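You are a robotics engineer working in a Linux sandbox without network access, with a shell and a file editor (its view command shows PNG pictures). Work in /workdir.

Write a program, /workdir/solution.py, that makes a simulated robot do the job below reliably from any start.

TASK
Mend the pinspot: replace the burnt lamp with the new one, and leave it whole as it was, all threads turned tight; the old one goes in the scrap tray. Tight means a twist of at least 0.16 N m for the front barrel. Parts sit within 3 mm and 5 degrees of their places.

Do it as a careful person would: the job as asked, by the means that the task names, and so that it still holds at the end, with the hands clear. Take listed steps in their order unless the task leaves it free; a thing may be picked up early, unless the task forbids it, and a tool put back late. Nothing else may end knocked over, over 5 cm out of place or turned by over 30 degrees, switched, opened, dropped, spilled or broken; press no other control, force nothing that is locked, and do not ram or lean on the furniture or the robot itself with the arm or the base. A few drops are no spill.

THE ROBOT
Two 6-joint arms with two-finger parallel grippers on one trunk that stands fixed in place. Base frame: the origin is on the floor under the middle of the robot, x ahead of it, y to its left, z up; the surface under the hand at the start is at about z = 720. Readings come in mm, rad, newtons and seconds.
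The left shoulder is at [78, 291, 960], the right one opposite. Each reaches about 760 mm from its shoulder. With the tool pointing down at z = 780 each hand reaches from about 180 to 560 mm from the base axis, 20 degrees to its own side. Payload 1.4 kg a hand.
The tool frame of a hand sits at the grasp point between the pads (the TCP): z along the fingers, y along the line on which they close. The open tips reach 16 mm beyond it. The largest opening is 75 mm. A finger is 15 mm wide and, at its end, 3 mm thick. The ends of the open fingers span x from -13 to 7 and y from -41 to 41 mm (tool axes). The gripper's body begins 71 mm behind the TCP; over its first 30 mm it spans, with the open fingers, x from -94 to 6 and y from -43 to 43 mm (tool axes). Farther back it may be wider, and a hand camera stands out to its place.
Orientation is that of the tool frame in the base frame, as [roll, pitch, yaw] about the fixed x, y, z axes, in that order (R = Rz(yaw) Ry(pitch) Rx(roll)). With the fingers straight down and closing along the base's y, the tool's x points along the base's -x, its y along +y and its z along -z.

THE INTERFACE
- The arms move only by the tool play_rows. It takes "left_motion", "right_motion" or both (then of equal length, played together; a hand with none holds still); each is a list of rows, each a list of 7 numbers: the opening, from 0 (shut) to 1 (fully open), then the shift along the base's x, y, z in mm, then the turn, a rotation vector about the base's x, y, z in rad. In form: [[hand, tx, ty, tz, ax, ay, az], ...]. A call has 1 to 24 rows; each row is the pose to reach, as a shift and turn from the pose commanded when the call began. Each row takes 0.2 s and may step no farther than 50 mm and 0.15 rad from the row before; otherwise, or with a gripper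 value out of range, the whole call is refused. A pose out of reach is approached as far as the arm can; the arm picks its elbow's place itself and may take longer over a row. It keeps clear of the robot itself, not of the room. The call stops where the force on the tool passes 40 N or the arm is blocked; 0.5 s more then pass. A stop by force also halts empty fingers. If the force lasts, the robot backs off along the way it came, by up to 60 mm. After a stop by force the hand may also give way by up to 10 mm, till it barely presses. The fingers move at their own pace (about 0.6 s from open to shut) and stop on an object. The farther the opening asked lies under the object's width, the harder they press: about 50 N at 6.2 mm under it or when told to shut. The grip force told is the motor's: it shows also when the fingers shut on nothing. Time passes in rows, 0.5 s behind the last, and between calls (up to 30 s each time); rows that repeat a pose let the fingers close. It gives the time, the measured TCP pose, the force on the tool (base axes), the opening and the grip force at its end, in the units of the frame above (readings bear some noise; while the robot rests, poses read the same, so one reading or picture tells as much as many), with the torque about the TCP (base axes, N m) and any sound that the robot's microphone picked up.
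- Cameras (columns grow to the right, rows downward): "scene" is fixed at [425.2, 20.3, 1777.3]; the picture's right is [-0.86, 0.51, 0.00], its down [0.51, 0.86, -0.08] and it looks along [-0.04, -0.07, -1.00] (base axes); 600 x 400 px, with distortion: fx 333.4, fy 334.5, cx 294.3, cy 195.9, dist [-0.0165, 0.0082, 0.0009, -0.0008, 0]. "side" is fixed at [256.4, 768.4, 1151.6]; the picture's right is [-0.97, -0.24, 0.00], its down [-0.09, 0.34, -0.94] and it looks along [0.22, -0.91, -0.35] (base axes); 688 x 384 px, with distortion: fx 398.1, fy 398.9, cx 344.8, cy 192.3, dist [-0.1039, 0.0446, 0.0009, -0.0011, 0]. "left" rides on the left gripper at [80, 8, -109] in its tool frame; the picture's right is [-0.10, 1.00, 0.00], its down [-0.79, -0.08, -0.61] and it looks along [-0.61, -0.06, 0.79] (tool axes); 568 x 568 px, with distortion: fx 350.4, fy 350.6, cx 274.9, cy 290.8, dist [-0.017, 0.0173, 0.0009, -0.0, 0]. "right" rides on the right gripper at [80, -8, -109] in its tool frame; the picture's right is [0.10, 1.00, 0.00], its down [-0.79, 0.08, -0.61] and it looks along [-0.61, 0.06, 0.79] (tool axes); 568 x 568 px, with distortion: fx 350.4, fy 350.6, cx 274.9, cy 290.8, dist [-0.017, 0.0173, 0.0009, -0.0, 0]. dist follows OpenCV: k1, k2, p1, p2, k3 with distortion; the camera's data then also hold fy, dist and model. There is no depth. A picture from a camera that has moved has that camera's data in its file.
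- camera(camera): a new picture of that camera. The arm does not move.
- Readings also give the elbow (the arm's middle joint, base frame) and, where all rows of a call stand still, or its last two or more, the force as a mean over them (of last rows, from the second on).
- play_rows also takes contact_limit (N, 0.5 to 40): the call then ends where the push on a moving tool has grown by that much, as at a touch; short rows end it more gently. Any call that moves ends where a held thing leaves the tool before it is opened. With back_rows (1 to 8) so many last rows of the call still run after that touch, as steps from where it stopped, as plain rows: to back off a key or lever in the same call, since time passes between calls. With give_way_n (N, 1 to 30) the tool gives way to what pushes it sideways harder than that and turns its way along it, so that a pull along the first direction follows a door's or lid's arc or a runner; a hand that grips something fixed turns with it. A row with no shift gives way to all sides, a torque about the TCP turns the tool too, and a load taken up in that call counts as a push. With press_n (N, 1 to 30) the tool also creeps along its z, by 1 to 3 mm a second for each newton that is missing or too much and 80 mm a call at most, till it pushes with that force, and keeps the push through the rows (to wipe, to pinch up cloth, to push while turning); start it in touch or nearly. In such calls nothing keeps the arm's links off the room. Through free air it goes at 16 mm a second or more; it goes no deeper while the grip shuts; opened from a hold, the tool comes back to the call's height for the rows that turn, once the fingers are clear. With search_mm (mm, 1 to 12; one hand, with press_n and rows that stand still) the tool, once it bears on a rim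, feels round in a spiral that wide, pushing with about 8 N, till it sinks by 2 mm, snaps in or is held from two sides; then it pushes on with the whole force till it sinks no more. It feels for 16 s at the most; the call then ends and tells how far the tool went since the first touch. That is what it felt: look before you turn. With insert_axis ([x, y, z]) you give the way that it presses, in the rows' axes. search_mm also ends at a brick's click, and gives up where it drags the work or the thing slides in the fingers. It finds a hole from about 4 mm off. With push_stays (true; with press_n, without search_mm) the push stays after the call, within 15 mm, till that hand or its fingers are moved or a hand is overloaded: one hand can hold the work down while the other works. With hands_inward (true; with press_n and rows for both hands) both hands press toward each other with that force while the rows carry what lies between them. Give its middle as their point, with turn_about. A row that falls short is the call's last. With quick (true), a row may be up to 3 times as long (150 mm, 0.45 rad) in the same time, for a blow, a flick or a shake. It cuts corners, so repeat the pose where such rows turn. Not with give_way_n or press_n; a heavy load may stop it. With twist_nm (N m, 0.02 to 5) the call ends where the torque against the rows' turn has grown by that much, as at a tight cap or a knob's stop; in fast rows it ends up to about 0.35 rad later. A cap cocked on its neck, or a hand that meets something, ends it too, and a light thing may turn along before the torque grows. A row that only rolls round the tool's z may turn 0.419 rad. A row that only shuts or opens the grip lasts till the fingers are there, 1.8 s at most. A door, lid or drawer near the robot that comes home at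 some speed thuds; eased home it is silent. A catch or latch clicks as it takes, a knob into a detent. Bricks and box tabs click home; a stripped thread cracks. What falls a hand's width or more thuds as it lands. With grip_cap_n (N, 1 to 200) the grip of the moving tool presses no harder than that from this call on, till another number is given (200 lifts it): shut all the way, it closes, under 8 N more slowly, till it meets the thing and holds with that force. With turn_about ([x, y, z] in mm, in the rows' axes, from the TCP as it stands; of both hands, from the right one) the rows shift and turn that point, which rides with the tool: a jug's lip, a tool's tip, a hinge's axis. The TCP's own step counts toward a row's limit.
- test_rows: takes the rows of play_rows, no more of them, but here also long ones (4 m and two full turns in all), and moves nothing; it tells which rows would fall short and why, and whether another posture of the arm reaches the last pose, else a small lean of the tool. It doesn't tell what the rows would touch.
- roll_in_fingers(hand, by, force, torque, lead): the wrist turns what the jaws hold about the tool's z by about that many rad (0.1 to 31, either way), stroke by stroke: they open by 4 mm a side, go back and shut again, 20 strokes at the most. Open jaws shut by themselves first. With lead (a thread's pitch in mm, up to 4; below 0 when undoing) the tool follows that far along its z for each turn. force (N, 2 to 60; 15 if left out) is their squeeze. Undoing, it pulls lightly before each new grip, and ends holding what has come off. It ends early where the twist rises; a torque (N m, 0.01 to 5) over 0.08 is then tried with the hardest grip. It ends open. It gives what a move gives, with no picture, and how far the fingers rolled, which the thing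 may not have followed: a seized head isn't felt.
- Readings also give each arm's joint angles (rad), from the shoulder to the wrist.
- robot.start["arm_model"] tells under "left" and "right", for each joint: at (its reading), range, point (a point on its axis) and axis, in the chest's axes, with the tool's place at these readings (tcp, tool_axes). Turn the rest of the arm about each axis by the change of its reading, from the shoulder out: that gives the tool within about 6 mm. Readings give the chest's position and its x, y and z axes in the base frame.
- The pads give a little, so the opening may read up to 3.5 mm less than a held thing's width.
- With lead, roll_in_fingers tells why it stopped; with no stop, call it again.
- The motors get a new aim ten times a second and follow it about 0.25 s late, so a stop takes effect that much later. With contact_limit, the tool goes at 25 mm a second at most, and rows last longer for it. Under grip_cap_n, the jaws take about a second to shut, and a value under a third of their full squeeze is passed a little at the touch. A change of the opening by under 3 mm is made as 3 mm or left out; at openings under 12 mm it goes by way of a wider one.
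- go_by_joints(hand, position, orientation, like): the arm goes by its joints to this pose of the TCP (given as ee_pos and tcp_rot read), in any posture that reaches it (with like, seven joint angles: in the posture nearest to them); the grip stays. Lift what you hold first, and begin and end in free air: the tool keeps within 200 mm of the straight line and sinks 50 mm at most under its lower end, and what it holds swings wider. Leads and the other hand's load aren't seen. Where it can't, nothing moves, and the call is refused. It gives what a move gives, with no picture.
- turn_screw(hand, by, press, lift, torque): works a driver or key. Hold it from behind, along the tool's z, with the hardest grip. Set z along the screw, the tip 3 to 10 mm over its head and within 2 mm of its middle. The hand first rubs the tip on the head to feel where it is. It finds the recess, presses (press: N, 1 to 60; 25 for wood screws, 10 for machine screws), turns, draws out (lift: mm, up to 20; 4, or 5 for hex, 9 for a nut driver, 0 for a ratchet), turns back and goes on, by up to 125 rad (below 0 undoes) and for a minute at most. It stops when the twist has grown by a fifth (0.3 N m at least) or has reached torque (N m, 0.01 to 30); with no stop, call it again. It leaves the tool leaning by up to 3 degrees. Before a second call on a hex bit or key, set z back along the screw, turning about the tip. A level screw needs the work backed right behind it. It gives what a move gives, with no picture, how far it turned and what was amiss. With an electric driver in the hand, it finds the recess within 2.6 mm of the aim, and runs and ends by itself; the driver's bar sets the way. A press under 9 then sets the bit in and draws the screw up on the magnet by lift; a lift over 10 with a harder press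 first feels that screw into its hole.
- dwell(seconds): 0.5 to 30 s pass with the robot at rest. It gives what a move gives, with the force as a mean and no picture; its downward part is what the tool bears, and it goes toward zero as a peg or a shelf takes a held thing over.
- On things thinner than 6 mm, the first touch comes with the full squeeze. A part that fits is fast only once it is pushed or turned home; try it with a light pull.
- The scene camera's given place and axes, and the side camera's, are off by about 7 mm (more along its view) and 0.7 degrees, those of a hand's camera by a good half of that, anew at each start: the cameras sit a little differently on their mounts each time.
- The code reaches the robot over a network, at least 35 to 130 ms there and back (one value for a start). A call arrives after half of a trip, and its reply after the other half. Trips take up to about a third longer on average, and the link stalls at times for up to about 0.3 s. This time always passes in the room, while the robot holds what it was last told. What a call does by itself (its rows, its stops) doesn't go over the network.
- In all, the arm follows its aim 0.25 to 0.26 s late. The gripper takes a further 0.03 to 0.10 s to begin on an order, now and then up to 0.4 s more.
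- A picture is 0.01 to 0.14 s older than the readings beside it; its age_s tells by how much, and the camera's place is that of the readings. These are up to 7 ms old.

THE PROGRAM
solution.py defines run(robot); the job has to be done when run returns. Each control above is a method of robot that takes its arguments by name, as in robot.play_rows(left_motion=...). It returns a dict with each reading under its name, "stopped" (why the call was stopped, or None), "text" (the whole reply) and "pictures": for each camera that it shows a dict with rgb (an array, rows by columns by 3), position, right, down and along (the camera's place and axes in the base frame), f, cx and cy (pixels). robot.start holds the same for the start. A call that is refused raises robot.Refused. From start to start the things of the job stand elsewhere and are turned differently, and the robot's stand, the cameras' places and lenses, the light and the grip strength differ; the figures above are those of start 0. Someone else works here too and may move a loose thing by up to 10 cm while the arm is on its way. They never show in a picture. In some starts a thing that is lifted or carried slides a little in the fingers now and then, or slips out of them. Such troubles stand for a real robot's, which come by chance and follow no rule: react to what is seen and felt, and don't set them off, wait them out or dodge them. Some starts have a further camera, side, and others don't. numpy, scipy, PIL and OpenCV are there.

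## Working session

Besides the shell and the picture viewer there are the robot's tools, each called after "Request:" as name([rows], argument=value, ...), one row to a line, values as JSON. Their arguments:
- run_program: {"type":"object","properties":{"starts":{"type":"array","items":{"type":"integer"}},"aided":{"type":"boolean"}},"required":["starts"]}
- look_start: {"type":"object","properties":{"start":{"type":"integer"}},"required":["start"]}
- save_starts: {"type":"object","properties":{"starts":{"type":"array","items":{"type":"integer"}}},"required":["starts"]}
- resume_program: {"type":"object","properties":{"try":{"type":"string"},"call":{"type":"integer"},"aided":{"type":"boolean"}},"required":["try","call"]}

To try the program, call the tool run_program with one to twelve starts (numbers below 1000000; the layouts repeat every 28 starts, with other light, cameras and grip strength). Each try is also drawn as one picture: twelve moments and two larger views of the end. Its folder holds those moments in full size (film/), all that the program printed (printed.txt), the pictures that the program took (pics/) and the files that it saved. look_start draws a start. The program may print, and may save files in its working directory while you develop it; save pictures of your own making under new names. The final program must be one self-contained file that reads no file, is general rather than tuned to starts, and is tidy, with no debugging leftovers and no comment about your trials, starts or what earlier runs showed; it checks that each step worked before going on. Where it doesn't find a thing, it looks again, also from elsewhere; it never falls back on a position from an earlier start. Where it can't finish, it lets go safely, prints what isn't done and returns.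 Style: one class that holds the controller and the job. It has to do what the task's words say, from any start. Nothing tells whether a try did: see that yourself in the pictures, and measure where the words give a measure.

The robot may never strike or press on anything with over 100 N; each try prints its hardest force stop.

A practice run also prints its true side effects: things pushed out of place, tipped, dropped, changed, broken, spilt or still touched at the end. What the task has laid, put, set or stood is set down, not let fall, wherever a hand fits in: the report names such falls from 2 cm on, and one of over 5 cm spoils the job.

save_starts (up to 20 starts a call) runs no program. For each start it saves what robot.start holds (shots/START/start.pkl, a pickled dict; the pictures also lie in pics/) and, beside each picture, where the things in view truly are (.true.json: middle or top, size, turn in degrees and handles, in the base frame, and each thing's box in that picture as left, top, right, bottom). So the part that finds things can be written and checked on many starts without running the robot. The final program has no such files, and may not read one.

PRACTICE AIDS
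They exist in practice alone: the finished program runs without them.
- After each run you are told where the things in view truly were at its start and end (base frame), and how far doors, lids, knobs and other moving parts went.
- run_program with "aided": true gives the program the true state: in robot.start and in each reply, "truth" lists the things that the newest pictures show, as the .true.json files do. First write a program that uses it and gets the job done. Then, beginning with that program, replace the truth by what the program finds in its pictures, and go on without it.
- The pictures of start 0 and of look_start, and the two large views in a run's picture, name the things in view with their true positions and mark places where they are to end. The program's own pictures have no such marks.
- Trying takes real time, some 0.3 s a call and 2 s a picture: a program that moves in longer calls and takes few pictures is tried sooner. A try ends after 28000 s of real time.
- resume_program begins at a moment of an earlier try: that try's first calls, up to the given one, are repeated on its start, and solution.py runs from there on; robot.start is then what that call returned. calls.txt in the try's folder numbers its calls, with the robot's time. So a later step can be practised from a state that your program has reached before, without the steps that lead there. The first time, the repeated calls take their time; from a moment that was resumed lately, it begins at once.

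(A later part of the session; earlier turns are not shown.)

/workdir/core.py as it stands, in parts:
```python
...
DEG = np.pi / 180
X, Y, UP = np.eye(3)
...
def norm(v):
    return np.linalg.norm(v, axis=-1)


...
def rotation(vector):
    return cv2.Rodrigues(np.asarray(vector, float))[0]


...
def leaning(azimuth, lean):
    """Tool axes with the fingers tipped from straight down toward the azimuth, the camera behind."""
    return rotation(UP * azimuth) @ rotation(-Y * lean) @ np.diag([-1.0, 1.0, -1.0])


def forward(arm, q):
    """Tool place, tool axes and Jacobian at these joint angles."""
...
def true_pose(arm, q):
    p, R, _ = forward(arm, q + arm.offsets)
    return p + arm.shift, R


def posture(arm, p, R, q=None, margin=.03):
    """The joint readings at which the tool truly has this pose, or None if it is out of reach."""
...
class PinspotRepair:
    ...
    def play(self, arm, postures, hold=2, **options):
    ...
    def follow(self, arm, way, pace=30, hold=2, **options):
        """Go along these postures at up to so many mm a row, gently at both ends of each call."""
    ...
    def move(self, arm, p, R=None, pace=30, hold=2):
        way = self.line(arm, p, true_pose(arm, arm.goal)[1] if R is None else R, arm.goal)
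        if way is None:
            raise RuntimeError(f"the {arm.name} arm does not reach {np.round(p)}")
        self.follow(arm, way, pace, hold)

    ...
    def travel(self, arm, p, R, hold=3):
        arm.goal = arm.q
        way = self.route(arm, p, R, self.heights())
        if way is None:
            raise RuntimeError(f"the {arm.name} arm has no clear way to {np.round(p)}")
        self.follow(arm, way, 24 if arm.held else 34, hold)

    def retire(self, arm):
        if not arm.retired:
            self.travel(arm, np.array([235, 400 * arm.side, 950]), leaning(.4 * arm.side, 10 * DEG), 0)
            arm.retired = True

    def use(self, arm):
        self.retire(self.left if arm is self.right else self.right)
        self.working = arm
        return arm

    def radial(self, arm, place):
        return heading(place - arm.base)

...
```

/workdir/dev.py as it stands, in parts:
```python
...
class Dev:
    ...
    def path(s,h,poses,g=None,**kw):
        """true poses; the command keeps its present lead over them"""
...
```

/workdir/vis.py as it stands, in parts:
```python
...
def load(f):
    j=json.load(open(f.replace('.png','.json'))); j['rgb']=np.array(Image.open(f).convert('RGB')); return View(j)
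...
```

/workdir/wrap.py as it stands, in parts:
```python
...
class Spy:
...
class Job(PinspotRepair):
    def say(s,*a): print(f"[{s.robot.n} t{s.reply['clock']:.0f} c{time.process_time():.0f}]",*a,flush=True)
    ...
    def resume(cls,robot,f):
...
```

Request:
resume_program(try="runs/036_start16", call=234)

```text
start 16: the program ran to its end; ended at 485 s after 6 calls; force stops 0; side effects: none; picture: runs/039_start16/film.png
truly, at the start (base frame, mm): amber filter lens middle [455.0, -20.0, 848.0], turned -90.0 degrees; new lamp middle [509.0, 201.0, 734.0], turned 162.0 degrees; front barrel middle [455.0, -20.0, 826.0], turned -90.0 degrees; scrap tray top [500.0, -230.0, 724.0], turned -123.0 degrees; lamp block middle [422.0, 317.0, 729.0], turned -90.0 degrees; pinspot body middle [455.0, -20.0, 758.0], turned -90.0 degrees; scrap tray middle [500.0, -230.0, 736.0], turned -123.0 degrees
truly, at the end (base frame, mm): lens tube middle [465.0, -403.0, 747.0], turned -143.0 degrees; amber filter lens middle [465.0, -403.0, 778.0], turned -142.0 degrees; new lamp middle [509.0, 201.0, 734.0], turned 162.0 degrees; front barrel middle [362.0, -173.0, 766.0], turned -82.0 degrees; burnt lamp middle [499.0, -257.0, 737.0], turned -48.0 degrees; scrap tray top [500.0, -230.0, 724.0], turned -123.0 degrees; lamp block middle [422.0, 317.0, 729.0], turned -90.0 degrees; pinspot body middle [455.0, -20.0, 758.0], turned -90.0 degrees; pinspot leaflet middle [750.0, -26.0, 853.0], turned -91.0 degrees; scrap tray middle [500.0, -230.0, 736.0], turned -123.0 degrees
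{'stopped': None, 'text': 'every row is in reach', 'every row is in reach': ''}
[[ 28.4  62.8  55.5  71.5 111.3 -42.8]
 [ 29.5  68.   47.5  75.  112.3 -46.3]
 [ 30.3  72.2  40.5  78.2 113.  -48.9]
 [ 30.7  75.1  35.5  80.5 113.4 -50.4]
 [ 30.9  76.9  32.5  81.9 113.7 -51.3]
 [ 31.   77.5  31.5  82.3 113.7 -51.6]]
clock: 482.1
left_ee_pos: [531.9, 132.1, 791.0]
left_tcp_rot: [2.911, -0.344, 1.744]
left_force: [-13.2, 8.7, -0.6]
left_mean force: [-8.41, 6.49, -0.75]
left_ft_torque: [-0.43, -0.69, 0.02]
left_opening: 74.8
left_grip_force: 0.0
left_joint angles: [0.538, 1.337, 0.0, 0.548, 1.302, 1.979, -0.892]
left_elbow: [297.9, 158.0, 1020.9]
right_ee_pos: [260.0, -393.2, 952.0]
right_tcp_rot: [-3.131, 0.204, 2.779]
right_force: [0.4, 0.3, -0.4]
right_mean force: [0.51, 0.2, -0.23]
right_ft_torque: [0.01, -0.02, 0.01]
right_opening: 51.4
right_grip_force: 0.1
right_joint angles: [-0.424, -0.215, 0.0, 2.112, 1.04, 1.569, -0.061]
right_elbow: [27.0, -285.0, 1218.1]
left joints allow a turn about the tool's z of: [1.047, -0.175]
chest position: [0.1, -0.0, 960.1]
chest axes: [[1.0, 0.0, 0.0], [0.0, 1.0, 0.0], [0.0, 0.0, 1.0]]
{'stopped': None, 'text': 'every row is in reach', 'every row is in reach': ''}
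[[ 30.5  76.1  32.3  74.1 112.7 -51.5]
 [ 29.6  74.7  35.1  72.9 110.6 -52.8]
 [ 28.   73.1  38.2  71.6 107.1 -55.1]
 [ 27.   72.4  39.6  71.1 105.1 -56.5]
 [ 26.7  72.2  40.   71.  104.4 -56.9]]
clock: 484.8
left_ee_pos: [505.9, 162.6, 779.6]
left_tcp_rot: [-3.129, -0.328, 1.625]
left_force: [-7.4, 4.1, -0.7]
left_mean force: [-2.72, 1.19, -0.02]
left_ft_torque: [-0.08, -0.17, 0.01]
left_opening: 51.7
left_grip_force: 0.1
left_joint angles: [0.475, 1.283, 0.0, 0.686, 1.353, 1.847, -1.016]
left_elbow: [303.1, 174.9, 1035.0]
right_ee_pos: [260.1, -393.2, 952.1]
right_tcp_rot: [-3.131, 0.204, 2.779]
right_force: [0.3, -0.1, -0.1]
right_mean force: [0.49, 0.35, -0.59]
right_ft_torque: [-0.07, 0.02, 0.0]
right_opening: 51.4
right_grip_force: 0.1
right_joint angles: [-0.426, -0.215, 0.0, 2.112, 1.04, 1.569, -0.061]
right_elbow: [27.0, -285.0, 1218.1]
left joints allow a turn about the tool's z of: [1.047, -0.349]
chest position: [0.1, -0.0, 960.1]
chest axes: [[1.0, 0.0, 0.0], [0.0, 1.0, 0.0], [0.0, 0.0, 1.0]]
```

```bash
cd /workdir; cat > solution.py <<'E'
import sys; sys.path.insert(0,'/workdir')
from wrap import *
def run(robot):
    j=Job.resume(robot,'036_start16/state_234.pkl'); a=j.left; j.use(a)
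    q=np.array([31,77.5,31.5,82.3,113.7,-51.6])*DEG
    j.travel(a,*true_pose(a,q))
    def show(t): j.say(t,'lag',(a.goal-a.q)/DEG,'q',a.q/DEG,'F',a.force,a.torque*100,a.p)
    for i in range(6): show('rest'); j.play(a,[a.goal],0)
    for i in range(5):
        j.move(a,true_pose(a,a.goal)[0]+UP*10,pace=8); show('up'); j.play(a,[a.goal],0); show('rest')
E
```

```text
(no output)
```

Request:
resume_program(try="runs/036_start16", call=234)

```text
start 16: the program crashed; ended at 494 s after 14 calls; force stops 0; side effects: none; picture: runs/040_start16/film.png
truly, at the start (base frame, mm): amber filter lens middle [455.0, -20.0, 848.0], turned -90.0 degrees; new lamp middle [509.0, 201.0, 734.0], turned 162.0 degrees; front barrel middle [455.0, -20.0, 826.0], turned -90.0 degrees; scrap tray top [500.0, -230.0, 724.0], turned -123.0 degrees; lamp block middle [422.0, 317.0, 729.0], turned -90.0 degrees; pinspot body middle [455.0, -20.0, 758.0], turned -90.0 degrees; scrap tray middle [500.0, -230.0, 736.0], turned -123.0 degrees
truly, at the end (base frame, mm): lens tube middle [465.0, -403.0, 747.0], turned -143.0 degrees; amber filter lens middle [465.0, -403.0, 778.0], turned -142.0 degrees; new lamp middle [509.0, 201.0, 734.0], turned 162.0 degrees; front barrel middle [362.0, -173.0, 766.0], turned -82.0 degrees; burnt lamp middle [499.0, -257.0, 737.0], turned -48.0 degrees; scrap tray top [500.0, -230.0, 724.0], turned -123.0 degrees; pinspot body middle [455.0, -20.0, 758.0], turned -90.0 degrees; lamp block middle [422.0, 317.0, 729.0], turned -90.0 degrees; pinspot leaflet middle [750.0, -26.0, 853.0], turned -91.0 degrees; scrap tray middle [500.0, -230.0, 736.0], turned -123.0 degrees
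[236 t482 c1] rest lag [ 0.2  1.1 -1.   7.9  0.4 -0.4] q [ 30.8  76.4  32.5  74.4 113.3 -51.2] F [-12.5   8.2  -0.7] [-41. -66.   2.] [512.7 140.1 789.7]
[237 t483 c1] rest lag [ 0.2  0.7  0.2  7.5  0.3 -0.6] q [ 30.8  76.8  31.3  74.8 113.4 -51. ] F [-10.7   8.9   0. ] [-41. -61.  -3.] [514.2 138.9 791.4]
[238 t484 c1] rest lag [ 0.2  0.7  0.3  7.4  0.3 -0.6] q [ 30.8  76.8  31.2  74.9 113.4 -51. ] F [-11.7   8.7  -0.6] [-37. -65.   1.] [514.3 138.9 791.4]
[239 t484 c1] rest lag [ 0.2  0.8 -0.   7.6  0.3 -0.5] q [ 30.8  76.7  31.5  74.7 113.4 -51.1] F [-11.3   8.4   0.6] [-38. -63.   2.] [514.3 138.8 791.4]
[240 t485 c1] rest lag [ 0.2  0.8 -0.   7.6  0.3 -0.5] q [ 30.8  76.7  31.5  74.7 113.4 -51.1] F [-11.4   7.3  -0.2] [-37. -61.   3.] [514.3 138.8 791.4]
[241 t486 c1] rest lag [ 0.2  0.7  0.2  7.5  0.3 -0.5] q [ 30.8  76.8  31.3  74.8 113.4 -51.1] F [-11.2   7.7  -0.6] [-36. -62.   6.] [514.4 138.7 791.4]
[243 t488 c1] up lag [ 0.2 -0.3  2.7 10.3  0.4 -0.5] q [ 30.8  77.3  27.6  73.8 113.3 -51.1] F [-6.9  6.  -1.6] [-55. -92.  -2.] [528.5 130.  799.4]
[244 t489 c1] rest lag [ 0.2 -0.3  2.7 10.3  0.4 -0.5] q [ 30.8  77.3  27.6  73.8 113.3 -51.1] F [-6.3  4.7 -1.3] [-58. -92.   0.] [528.5 130.  799.4]
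[245 t491 c1] up lag [ 0.1 -0.3 -0.2 13.9  0.3 -0.5] q [ 30.9  77.   28.9  72.  113.4 -51.1] F [-16.8  10.8  -4.4] [ -71. -115.   -1.] [530.3 128.4 796.2]
[246 t492 c1] rest lag [ 0.1 -0.3 -0.3 14.   0.3 -0.5] q [ 30.9  77.   29.   72.  113.4 -51.1] F [-17.   11.7  -3. ] [ -72. -118.    4.] [530.3 128.4 796.1]
[247 t494 c1] up lag [ 0.1 -0.2 -2.5 16.1  0.3 -0.4] q [ 30.9  76.8  29.   72.  113.4 -51.2] F [-16.   11.8  -4.7] [ -79. -124.    4.] [530.3 128.2 797. ]
[248 t494 c1] rest lag [ 0.1 -0.2 -2.5 16.1  0.3 -0.4] q [ 30.9  76.8  29.   72.1 113.4 -51.2] F [-14.9  12.2  -5.1] [ -79. -124.    3.] [530.3 128.2 797.1]
Traceback (most recent call last):
  File "solution.py", line 10, in run
    j.move(a,true_pose(a,a.goal)[0]+UP*10,pace=8); show('up'); j.play(a,[a.goal],0); show('rest')
    ~~~~~~^^^^^^^^^^^^^^^^^^^^^^^^^^^^^^^^^^^^^^^
  File "/workdir/core.py", line 641, in move
    raise RuntimeError(f"the {arm.name} arm does not reach {np.round(p)}")
RuntimeError: the left arm does not reach [490. 153. 835.]
```

```bash
cd /workdir; ls runs/040_start16/film runs/040_start16/pics | head -30; python3 -c "
from dv import *
a,rec=pickle.load(open('runs/038_start16/rec.pkl','rb'))
print(a.points,a.axes,a.rest/DEG,a.tcp)
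import copy
q=np.array([30.9,76.8,29,72,113.4,-51.2])*DEG
R,t=np.eye(3),np.zeros(3)
for i in range(6):
    pt=R@a.points[i]+t; print(i,pt,R@a.axes[i]); R=R@rotation(a.axes[i]*(q[i]-a.rest[i])); t=pt-R@a.points[i]
p,R,_=forward(a,q); print(p,p+R@a.mount[0])
"
```

```text
runs/040_start16/film:
00_472s.png
01_472s.png
02_472s.png
03_472s.png
04_472s.png
05_472s.png
06_494s.png
07_494s.png
08_494s.png
09_494s.png
10_494s.png
11_494s.png

runs/040_start16/pics:
277_right.json
277_right.png
[[  60.1  300.   919.2]
 [  77.6  290.3  960.1]
 [ 123.9  264.9 1218.8]
 [ 344.7  143.6 1231.7]
 [ 380.9  123.7 1158.7]
 [ 347.   142.1 1122.5]] [[ 0.    0.   -1.  ]
 [ 0.48  0.88  0.  ]
 [ 0.48  0.88  0.  ]
 [ 0.48  0.88  0.  ]
 [ 0.88 -0.48  0.02]
 [-0.02  0.02  1.  ]] [28.79 11.54 89.27 77.76 89.54 28.77] [305.3 139.6 990.7]
0 [ 60.1 300.  919.2] [ 0.  0. -1.]
1 [ 77.23 289.66 960.1 ] [0.51 0.86 0.  ]
2 [ 297.82  157.69 1020.4 ] [ 0.51  0.86 -0.  ]
3 [ 514.15   28.25 1011.34] [ 0.51  0.86 -0.  ]
4 [550.43   6.53 938.9 ] [ 0.86 -0.51  0.04]
5 [524.88  38.22 905.12] [-0.23 -0.32  0.92]
[547.6  121.98 797.49] [513.56 162.36 922.32]
```

View /workdir/runs/040_start16/film.png

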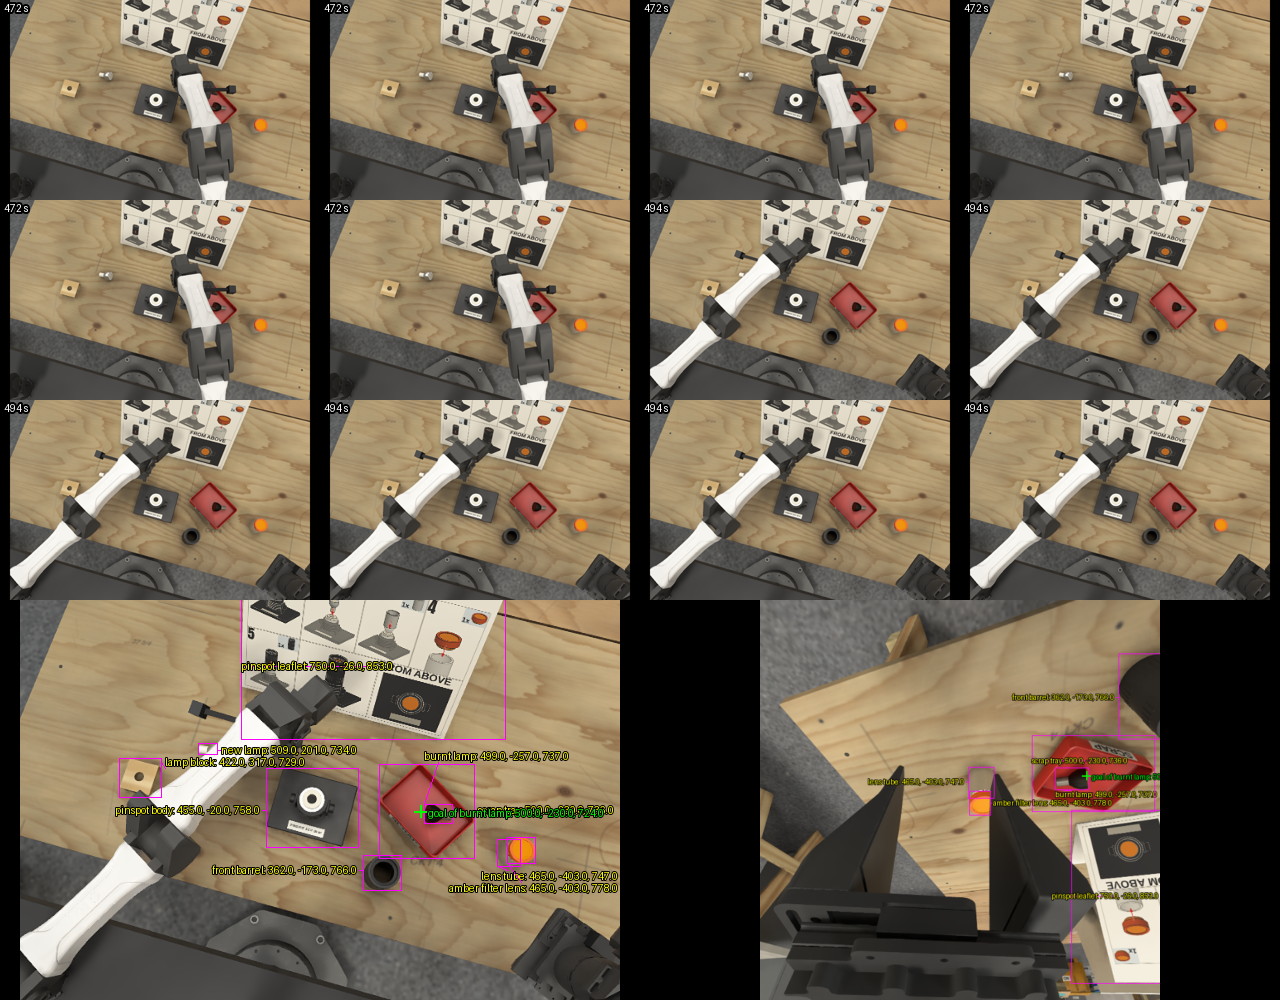

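```bash
cd /workdir; cat > solution.py <<'E'
import sys; sys.path.insert(0,'/workdir')
from wrap import *
def run(robot):
    j=Job(Spy(robot)); a=j.left; j.retire(j.right)
    for q3,q5,q6 in ((70,113,-51),(70,90,0),(70,90,-51),(70,113,0),(70,67,51),(70,113,51),(70,113,-90),(70,130,-51),(70,90,100),(70,90,-100),(35,113,-51)):
        out=[]
        for q4 in (60,70,75,80,85):
            q=np.array([5,30+(70-q3)*.7,q3,q4,q5,q6])*DEG
            j.follow(a,list(np.linspace(a.goal,q,12)),30,3)
            out.append(f'{(a.goal-a.q)[3]/DEG:4.1f}/{norm(a.force):3.0f}N')
        print(q3,q5,q6,*out,a.p.round())
E
```

```text
(no output)
```

Request:
run_program(starts=[16,4])

```text
start 16: the program ran to its end; ended at 131 s after 59 calls; force stops 0; side effects: none; picture: runs/041_start16/film.png
truly, at the start (base frame, mm): amber filter lens middle [455.0, -20.0, 848.0], turned -90.0 degrees; new lamp middle [509.0, 201.0, 734.0], turned 162.0 degrees; front barrel middle [455.0, -20.0, 826.0], turned -90.0 degrees; scrap tray top [500.0, -230.0, 724.0], turned -123.0 degrees; lamp block middle [422.0, 317.0, 729.0], turned -90.0 degrees; pinspot body middle [455.0, -20.0, 758.0], turned -90.0 degrees; scrap tray middle [500.0, -230.0, 736.0], turned -123.0 degrees
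truly, at the end (base frame, mm): amber filter lens middle [455.0, -20.0, 848.0], turned -90.0 degrees; new lamp middle [509.0, 201.0, 734.0], turned 162.0 degrees; front barrel middle [455.0, -20.0, 826.0], turned -90.0 degrees; scrap tray top [500.0, -230.0, 724.0], turned -123.0 degrees; lamp block middle [422.0, 317.0, 729.0], turned -90.0 degrees; scrap tray middle [500.0, -230.0, 736.0], turned -123.0 degrees; pinspot leaflet middle [750.0, -26.0, 853.0], turned -91.0 degrees; pinspot body middle [455.0, -20.0, 758.0], turned -90.0 degrees
70 113 -51 -0.2/  2N  0.3/  2N  0.4/  2N  0.1/  1N  1.3/  1N [429. 364. 993.]
70 90 0  0.1/  1N  0.2/  1N -0.0/  2N  0.6/  1N  1.6/  1N [405. 269. 968.]
70 90 -51  0.1/  2N  0.3/  2N  0.2/  3N  0.4/  1N  1.6/  1N [424. 302. 967.]
70 113 0 -0.0/  3N  0.3/  1N  0.4/  1N  0.4/  5N  1.3/  2N [409. 334. 981.]
70 67 51 -0.2/  2N  0.1/  1N  0.6/  2N  0.1/  1N  2.0/  2N [415. 171. 993.]
70 113 51 -0.3/  1N  0.2/  1N  0.2/  2N  0.1/  1N  1.4/  1N [422. 301. 967.]
70 113 -90  0.1/  2N  0.5/  2N  0.5/  1N  0.2/  6N  1.4/  3N [458. 370. 995.]
70 130 -51 -0.2/  1N  0.4/  2N  0.3/  2N  0.1/  1N  1.0/  1N [ 432.  400. 1027.]
70 90 100 -0.3/  1N -0.0/  1N  0.0/  2N  0.2/  1N  1.7/  1N [452. 222. 964.]
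70 90 -100  0.1/  1N  0.5/  2N  0.1/  3N  0.3/  2N  1.8/  1N [460. 308. 964.]
35 113 -51  0.1/  8N  0.7/  2N  0.5/  3N  3.1/  2N  8.5/  7N [572. 351. 964.]

start 4: the program ran to its end; ended at 132 s after 59 calls; force stops 0; side effects: none; picture: runs/041_start4/film.png
truly, at the start (base frame, mm): amber filter lens middle [355.0, 30.0, 848.0], turned -90.0 degrees; new lamp middle [411.0, 350.0, 734.0], turned 86.0 degrees; front barrel middle [355.0, 30.0, 826.0], turned -90.0 degrees; scrap tray top [283.0, -200.0, 724.0], turned -95.0 degrees; lamp block middle [280.0, 180.0, 729.0], turned -79.0 degrees; pinspot body middle [355.0, 30.0, 758.0], turned -90.0 degrees; scrap tray middle [283.0, -200.0, 736.0], turned -95.0 degrees; pinspot leaflet middle [577.0, 121.0, 853.0], turned -90.0 degrees
truly, at the end (base frame, mm): amber filter lens middle [355.0, 30.0, 848.0], turned -90.0 degrees; new lamp middle [411.0, 350.0, 734.0], turned 86.0 degrees; front barrel middle [355.0, 30.0, 826.0], turned -90.0 degrees; scrap tray top [283.0, -200.0, 724.0], turned -95.0 degrees; pinspot leaflet middle [580.0, 122.0, 853.0], turned -91.0 degrees; scrap tray middle [283.0, -200.0, 736.0], turned -95.0 degrees; lamp block middle [280.0, 180.0, 729.0], turned -79.0 degrees; pinspot body middle [355.0, 30.0, 758.0], turned -90.0 degrees
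70 113 -51 -0.0/  1N  0.8/  2N  0.6/  2N  0.2/  1N  0.3/  1N [426. 364. 995.]
70 90 0 -0.2/  1N  0.2/  2N  0.1/  1N  0.3/  1N  0.1/  1N [398. 270. 970.]
70 90 -51 -0.4/  1N  1.0/  3N  0.4/  2N  0.8/  1N  0.6/  2N [417. 303. 967.]
70 113 0 -0.2/  1N  0.3/  2N  0.3/  1N  0.5/  2N  0.2/  2N [406. 334. 983.]
70 67 51 -0.3/  1N  0.0/  1N  0.4/  3N  0.4/  2N  0.4/  2N [410. 172. 994.]
70 113 51 -0.7/  1N  0.2/  2N -0.0/  1N  0.5/  3N -0.2/  1N [417. 301. 968.]
70 113 -90 -0.4/  2N  0.3/  1N  0.6/  2N  0.2/  8N  0.4/  1N [454. 371. 996.]
70 130 -51  0.3/  1N  0.8/  2N  0.1/  1N  0.1/  0N  0.4/  1N [ 432.  400. 1028.]
70 90 100 -0.5/  1N -0.2/  1N  0.3/  2N  0.4/  3N  0.3/  1N [446. 222. 965.]
70 90 -100 -0.2/  2N  0.5/  1N  0.8/  1N  0.5/  2N  0.4/  2N [454. 308. 965.]
35 113 -51 -0.2/  4N  1.0/ 10N  0.9/  1N -0.1/  3N -0.2/  2N [540. 354. 960.]
```

```bash
cd /workdir; cat > t35.py <<'E'
from dv import *
import glob
for r in sorted(glob.glob('runs/036*'))+sorted(glob.glob('runs/033*t9'))+glob.glob('runs/033*t10')+glob.glob('runs/03[12]*'):
    out=[]
    for f in sorted(glob.glob(r+'/views/*.pkl')):
        d=pickle.load(open(f,'rb')); q=d['q']/DEG
        if q[2]<48 or q[3]>77: out.append(f"{f[-7:-4]}{d['arm'][0]}:{q[2]:.0f}/{q[3]:.0f}")
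    print(r[5:],*out[:16])
E
python3 t35.py; cat > t36.py <<'E'
from t24 import *
j=F
for xy in ((505,-120),(505,30),(480,130),(505,130)):
  for arm,h,leans in ((j.left,105+41,(33,40,48)),(j.right,170+60,(25,32,39,46)),(j.right,140+29,(25,32,39,46)),(j.right,122,(25,32,39))):
    out=[]
    for lean in leans:
        p=np.r_[xy,720+h]; R=leaning(j.radial(arm,p),lean*DEG); q=posture(arm,p,R)
        out.append('   --  ' if q is None else f'{lean}:{q[2]/DEG:3.0f}/{q[3]/DEG:3.0f}')
    print(xy,arm.name,h,*out,sep=' | ')
E
python3 t36.py; grep -h -o '"pinspot body"[^}]*' shots/*/pics/*scene*.true.json 2>/dev/null | head -2; ls shots | wc -l; ls shots/4 shots/4/pics
```

```text
036_start13 023l:37/59 163r:43/72 232r:58/78
036_start14
036_start15 052r:29/81 060r:45/72 082r:32/65 091r:30/67 100r:30/67 109r:32/66 118r:32/66 126r:33/66 137r:37/63 148r:36/63 159r:38/62 168r:36/59 235r:45/81
036_start16 074r:42/79 167r:47/74 237l:28/76
036_start17 050r:40/75 058r:44/74 081r:37/61 088r:39/61 094r:39/61 101r:32/64 108r:34/64 115r:41/59 122r:39/60 132r:38/61 142r:39/60 151r:39/60 158r:34/60 176r:46/52 290r:46/53 405r:42/54
036_start19 015l:27/67 019l:25/68 068r:33/86 405l:56/78
036_start27 058r:37/78 066r:40/77 076r:34/85 087r:35/64 094r:36/63 102r:35/64 109r:37/63 116r:37/62 123r:37/62 129r:38/61 137r:35/64 146r:36/63 155r:36/63 163r:35/61 185r:42/56
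036_start7 033l:55/78 054r:35/81 062r:40/78 085r:30/68 093r:34/66 101r:37/64 108r:38/63 115r:34/66 123r:33/66 131r:34/66 140r:37/63 149r:35/65 158r:35/65 166r:36/62 183r:42/56 296r:38/58
033_start9 072r:38/84
033_start10 068r:47/79
031_start1 158r:40/80
032_start0
(505, -120) | left | 146 | 33: 22/ 54 | 40: 53/ 30 | 48: 71/ 12
(505, -120) | right | 230 | 25: 69/ 53 | 32: 81/ 40 | 39: 92/ 28 | 46:102/ 15
(505, -120) | right | 169 | 25: 80/ 40 | 32: 92/ 27 | 39:102/ 15 | 46:111/  2
(505, -120) | right | 122 | 25: 87/ 30 | 32: 97/ 18 | 39:107/  5
(505, 30) | left | 146 | 33: 82/ 26 | 40: 93/ 13 | 48:104/ -2
(505, 30) | right | 230 |    --   | 32: 47/ 53 | 39: 66/ 37 | 46: 79/ 22
(505, 30) | right | 169 | 25: 42/ 56 | 32: 62/ 39 | 39: 76/ 24 | 46: 88/ 10
(505, 30) | right | 122 | 25: 53/ 45 | 32: 69/ 30 | 39: 82/ 15
(480, 130) | left | 146 | 33:104/ 18 | 40:113/  6 | 48:123/ -9
(480, 130) | right | 230 |    --   |    --   | 39: 35/ 50 | 46: 58/ 31
(480, 130) | right | 169 |    --   | 32: 21/ 58 | 39: 53/ 34 | 46: 69/ 18
(480, 130) | right | 122 |    --   | 32: 40/ 43 | 39: 61/ 25
(505, 130) | left | 146 | 33: 97/ 20 | 40:107/  8 | 48:116/ -7
(505, 130) | right | 230 |    --   |    --   |    --   | 46: 48/ 35
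(505, 130) | right | 169 |    --   |    --   | 39: 40/ 40 | 46: 60/ 22
(505, 130) | right | 122 |    --   |    --   | 39: 50/ 30
"pinspot body", "centre": [405.0, 30.0, 758.0], "size": [150.0, 120.0, 76.0], "yaw": -90.0, "tilt": 0, "foot_top_z": [720.0, 796.0], "box": [278, 193, 336, 254]
"pinspot body", "centre": [455.0, -20.0, 758.0], "size": [150.0, 120.0, 76.0], "yaw": -90.0, "tilt": 0, "foot_top_z": [720.0, 796.0], "box": [222, 181, 285, 241]
28
shots/4:
pics
start.pkl

shots/4/pics:
000_left.json
000_left.png
000_left.true.json
000_right.json
000_right.png
000_right.true.json
000_scene.json
000_scene.png
000_scene.true.json
000_side.json
000_side.png
000_side.true.json
```

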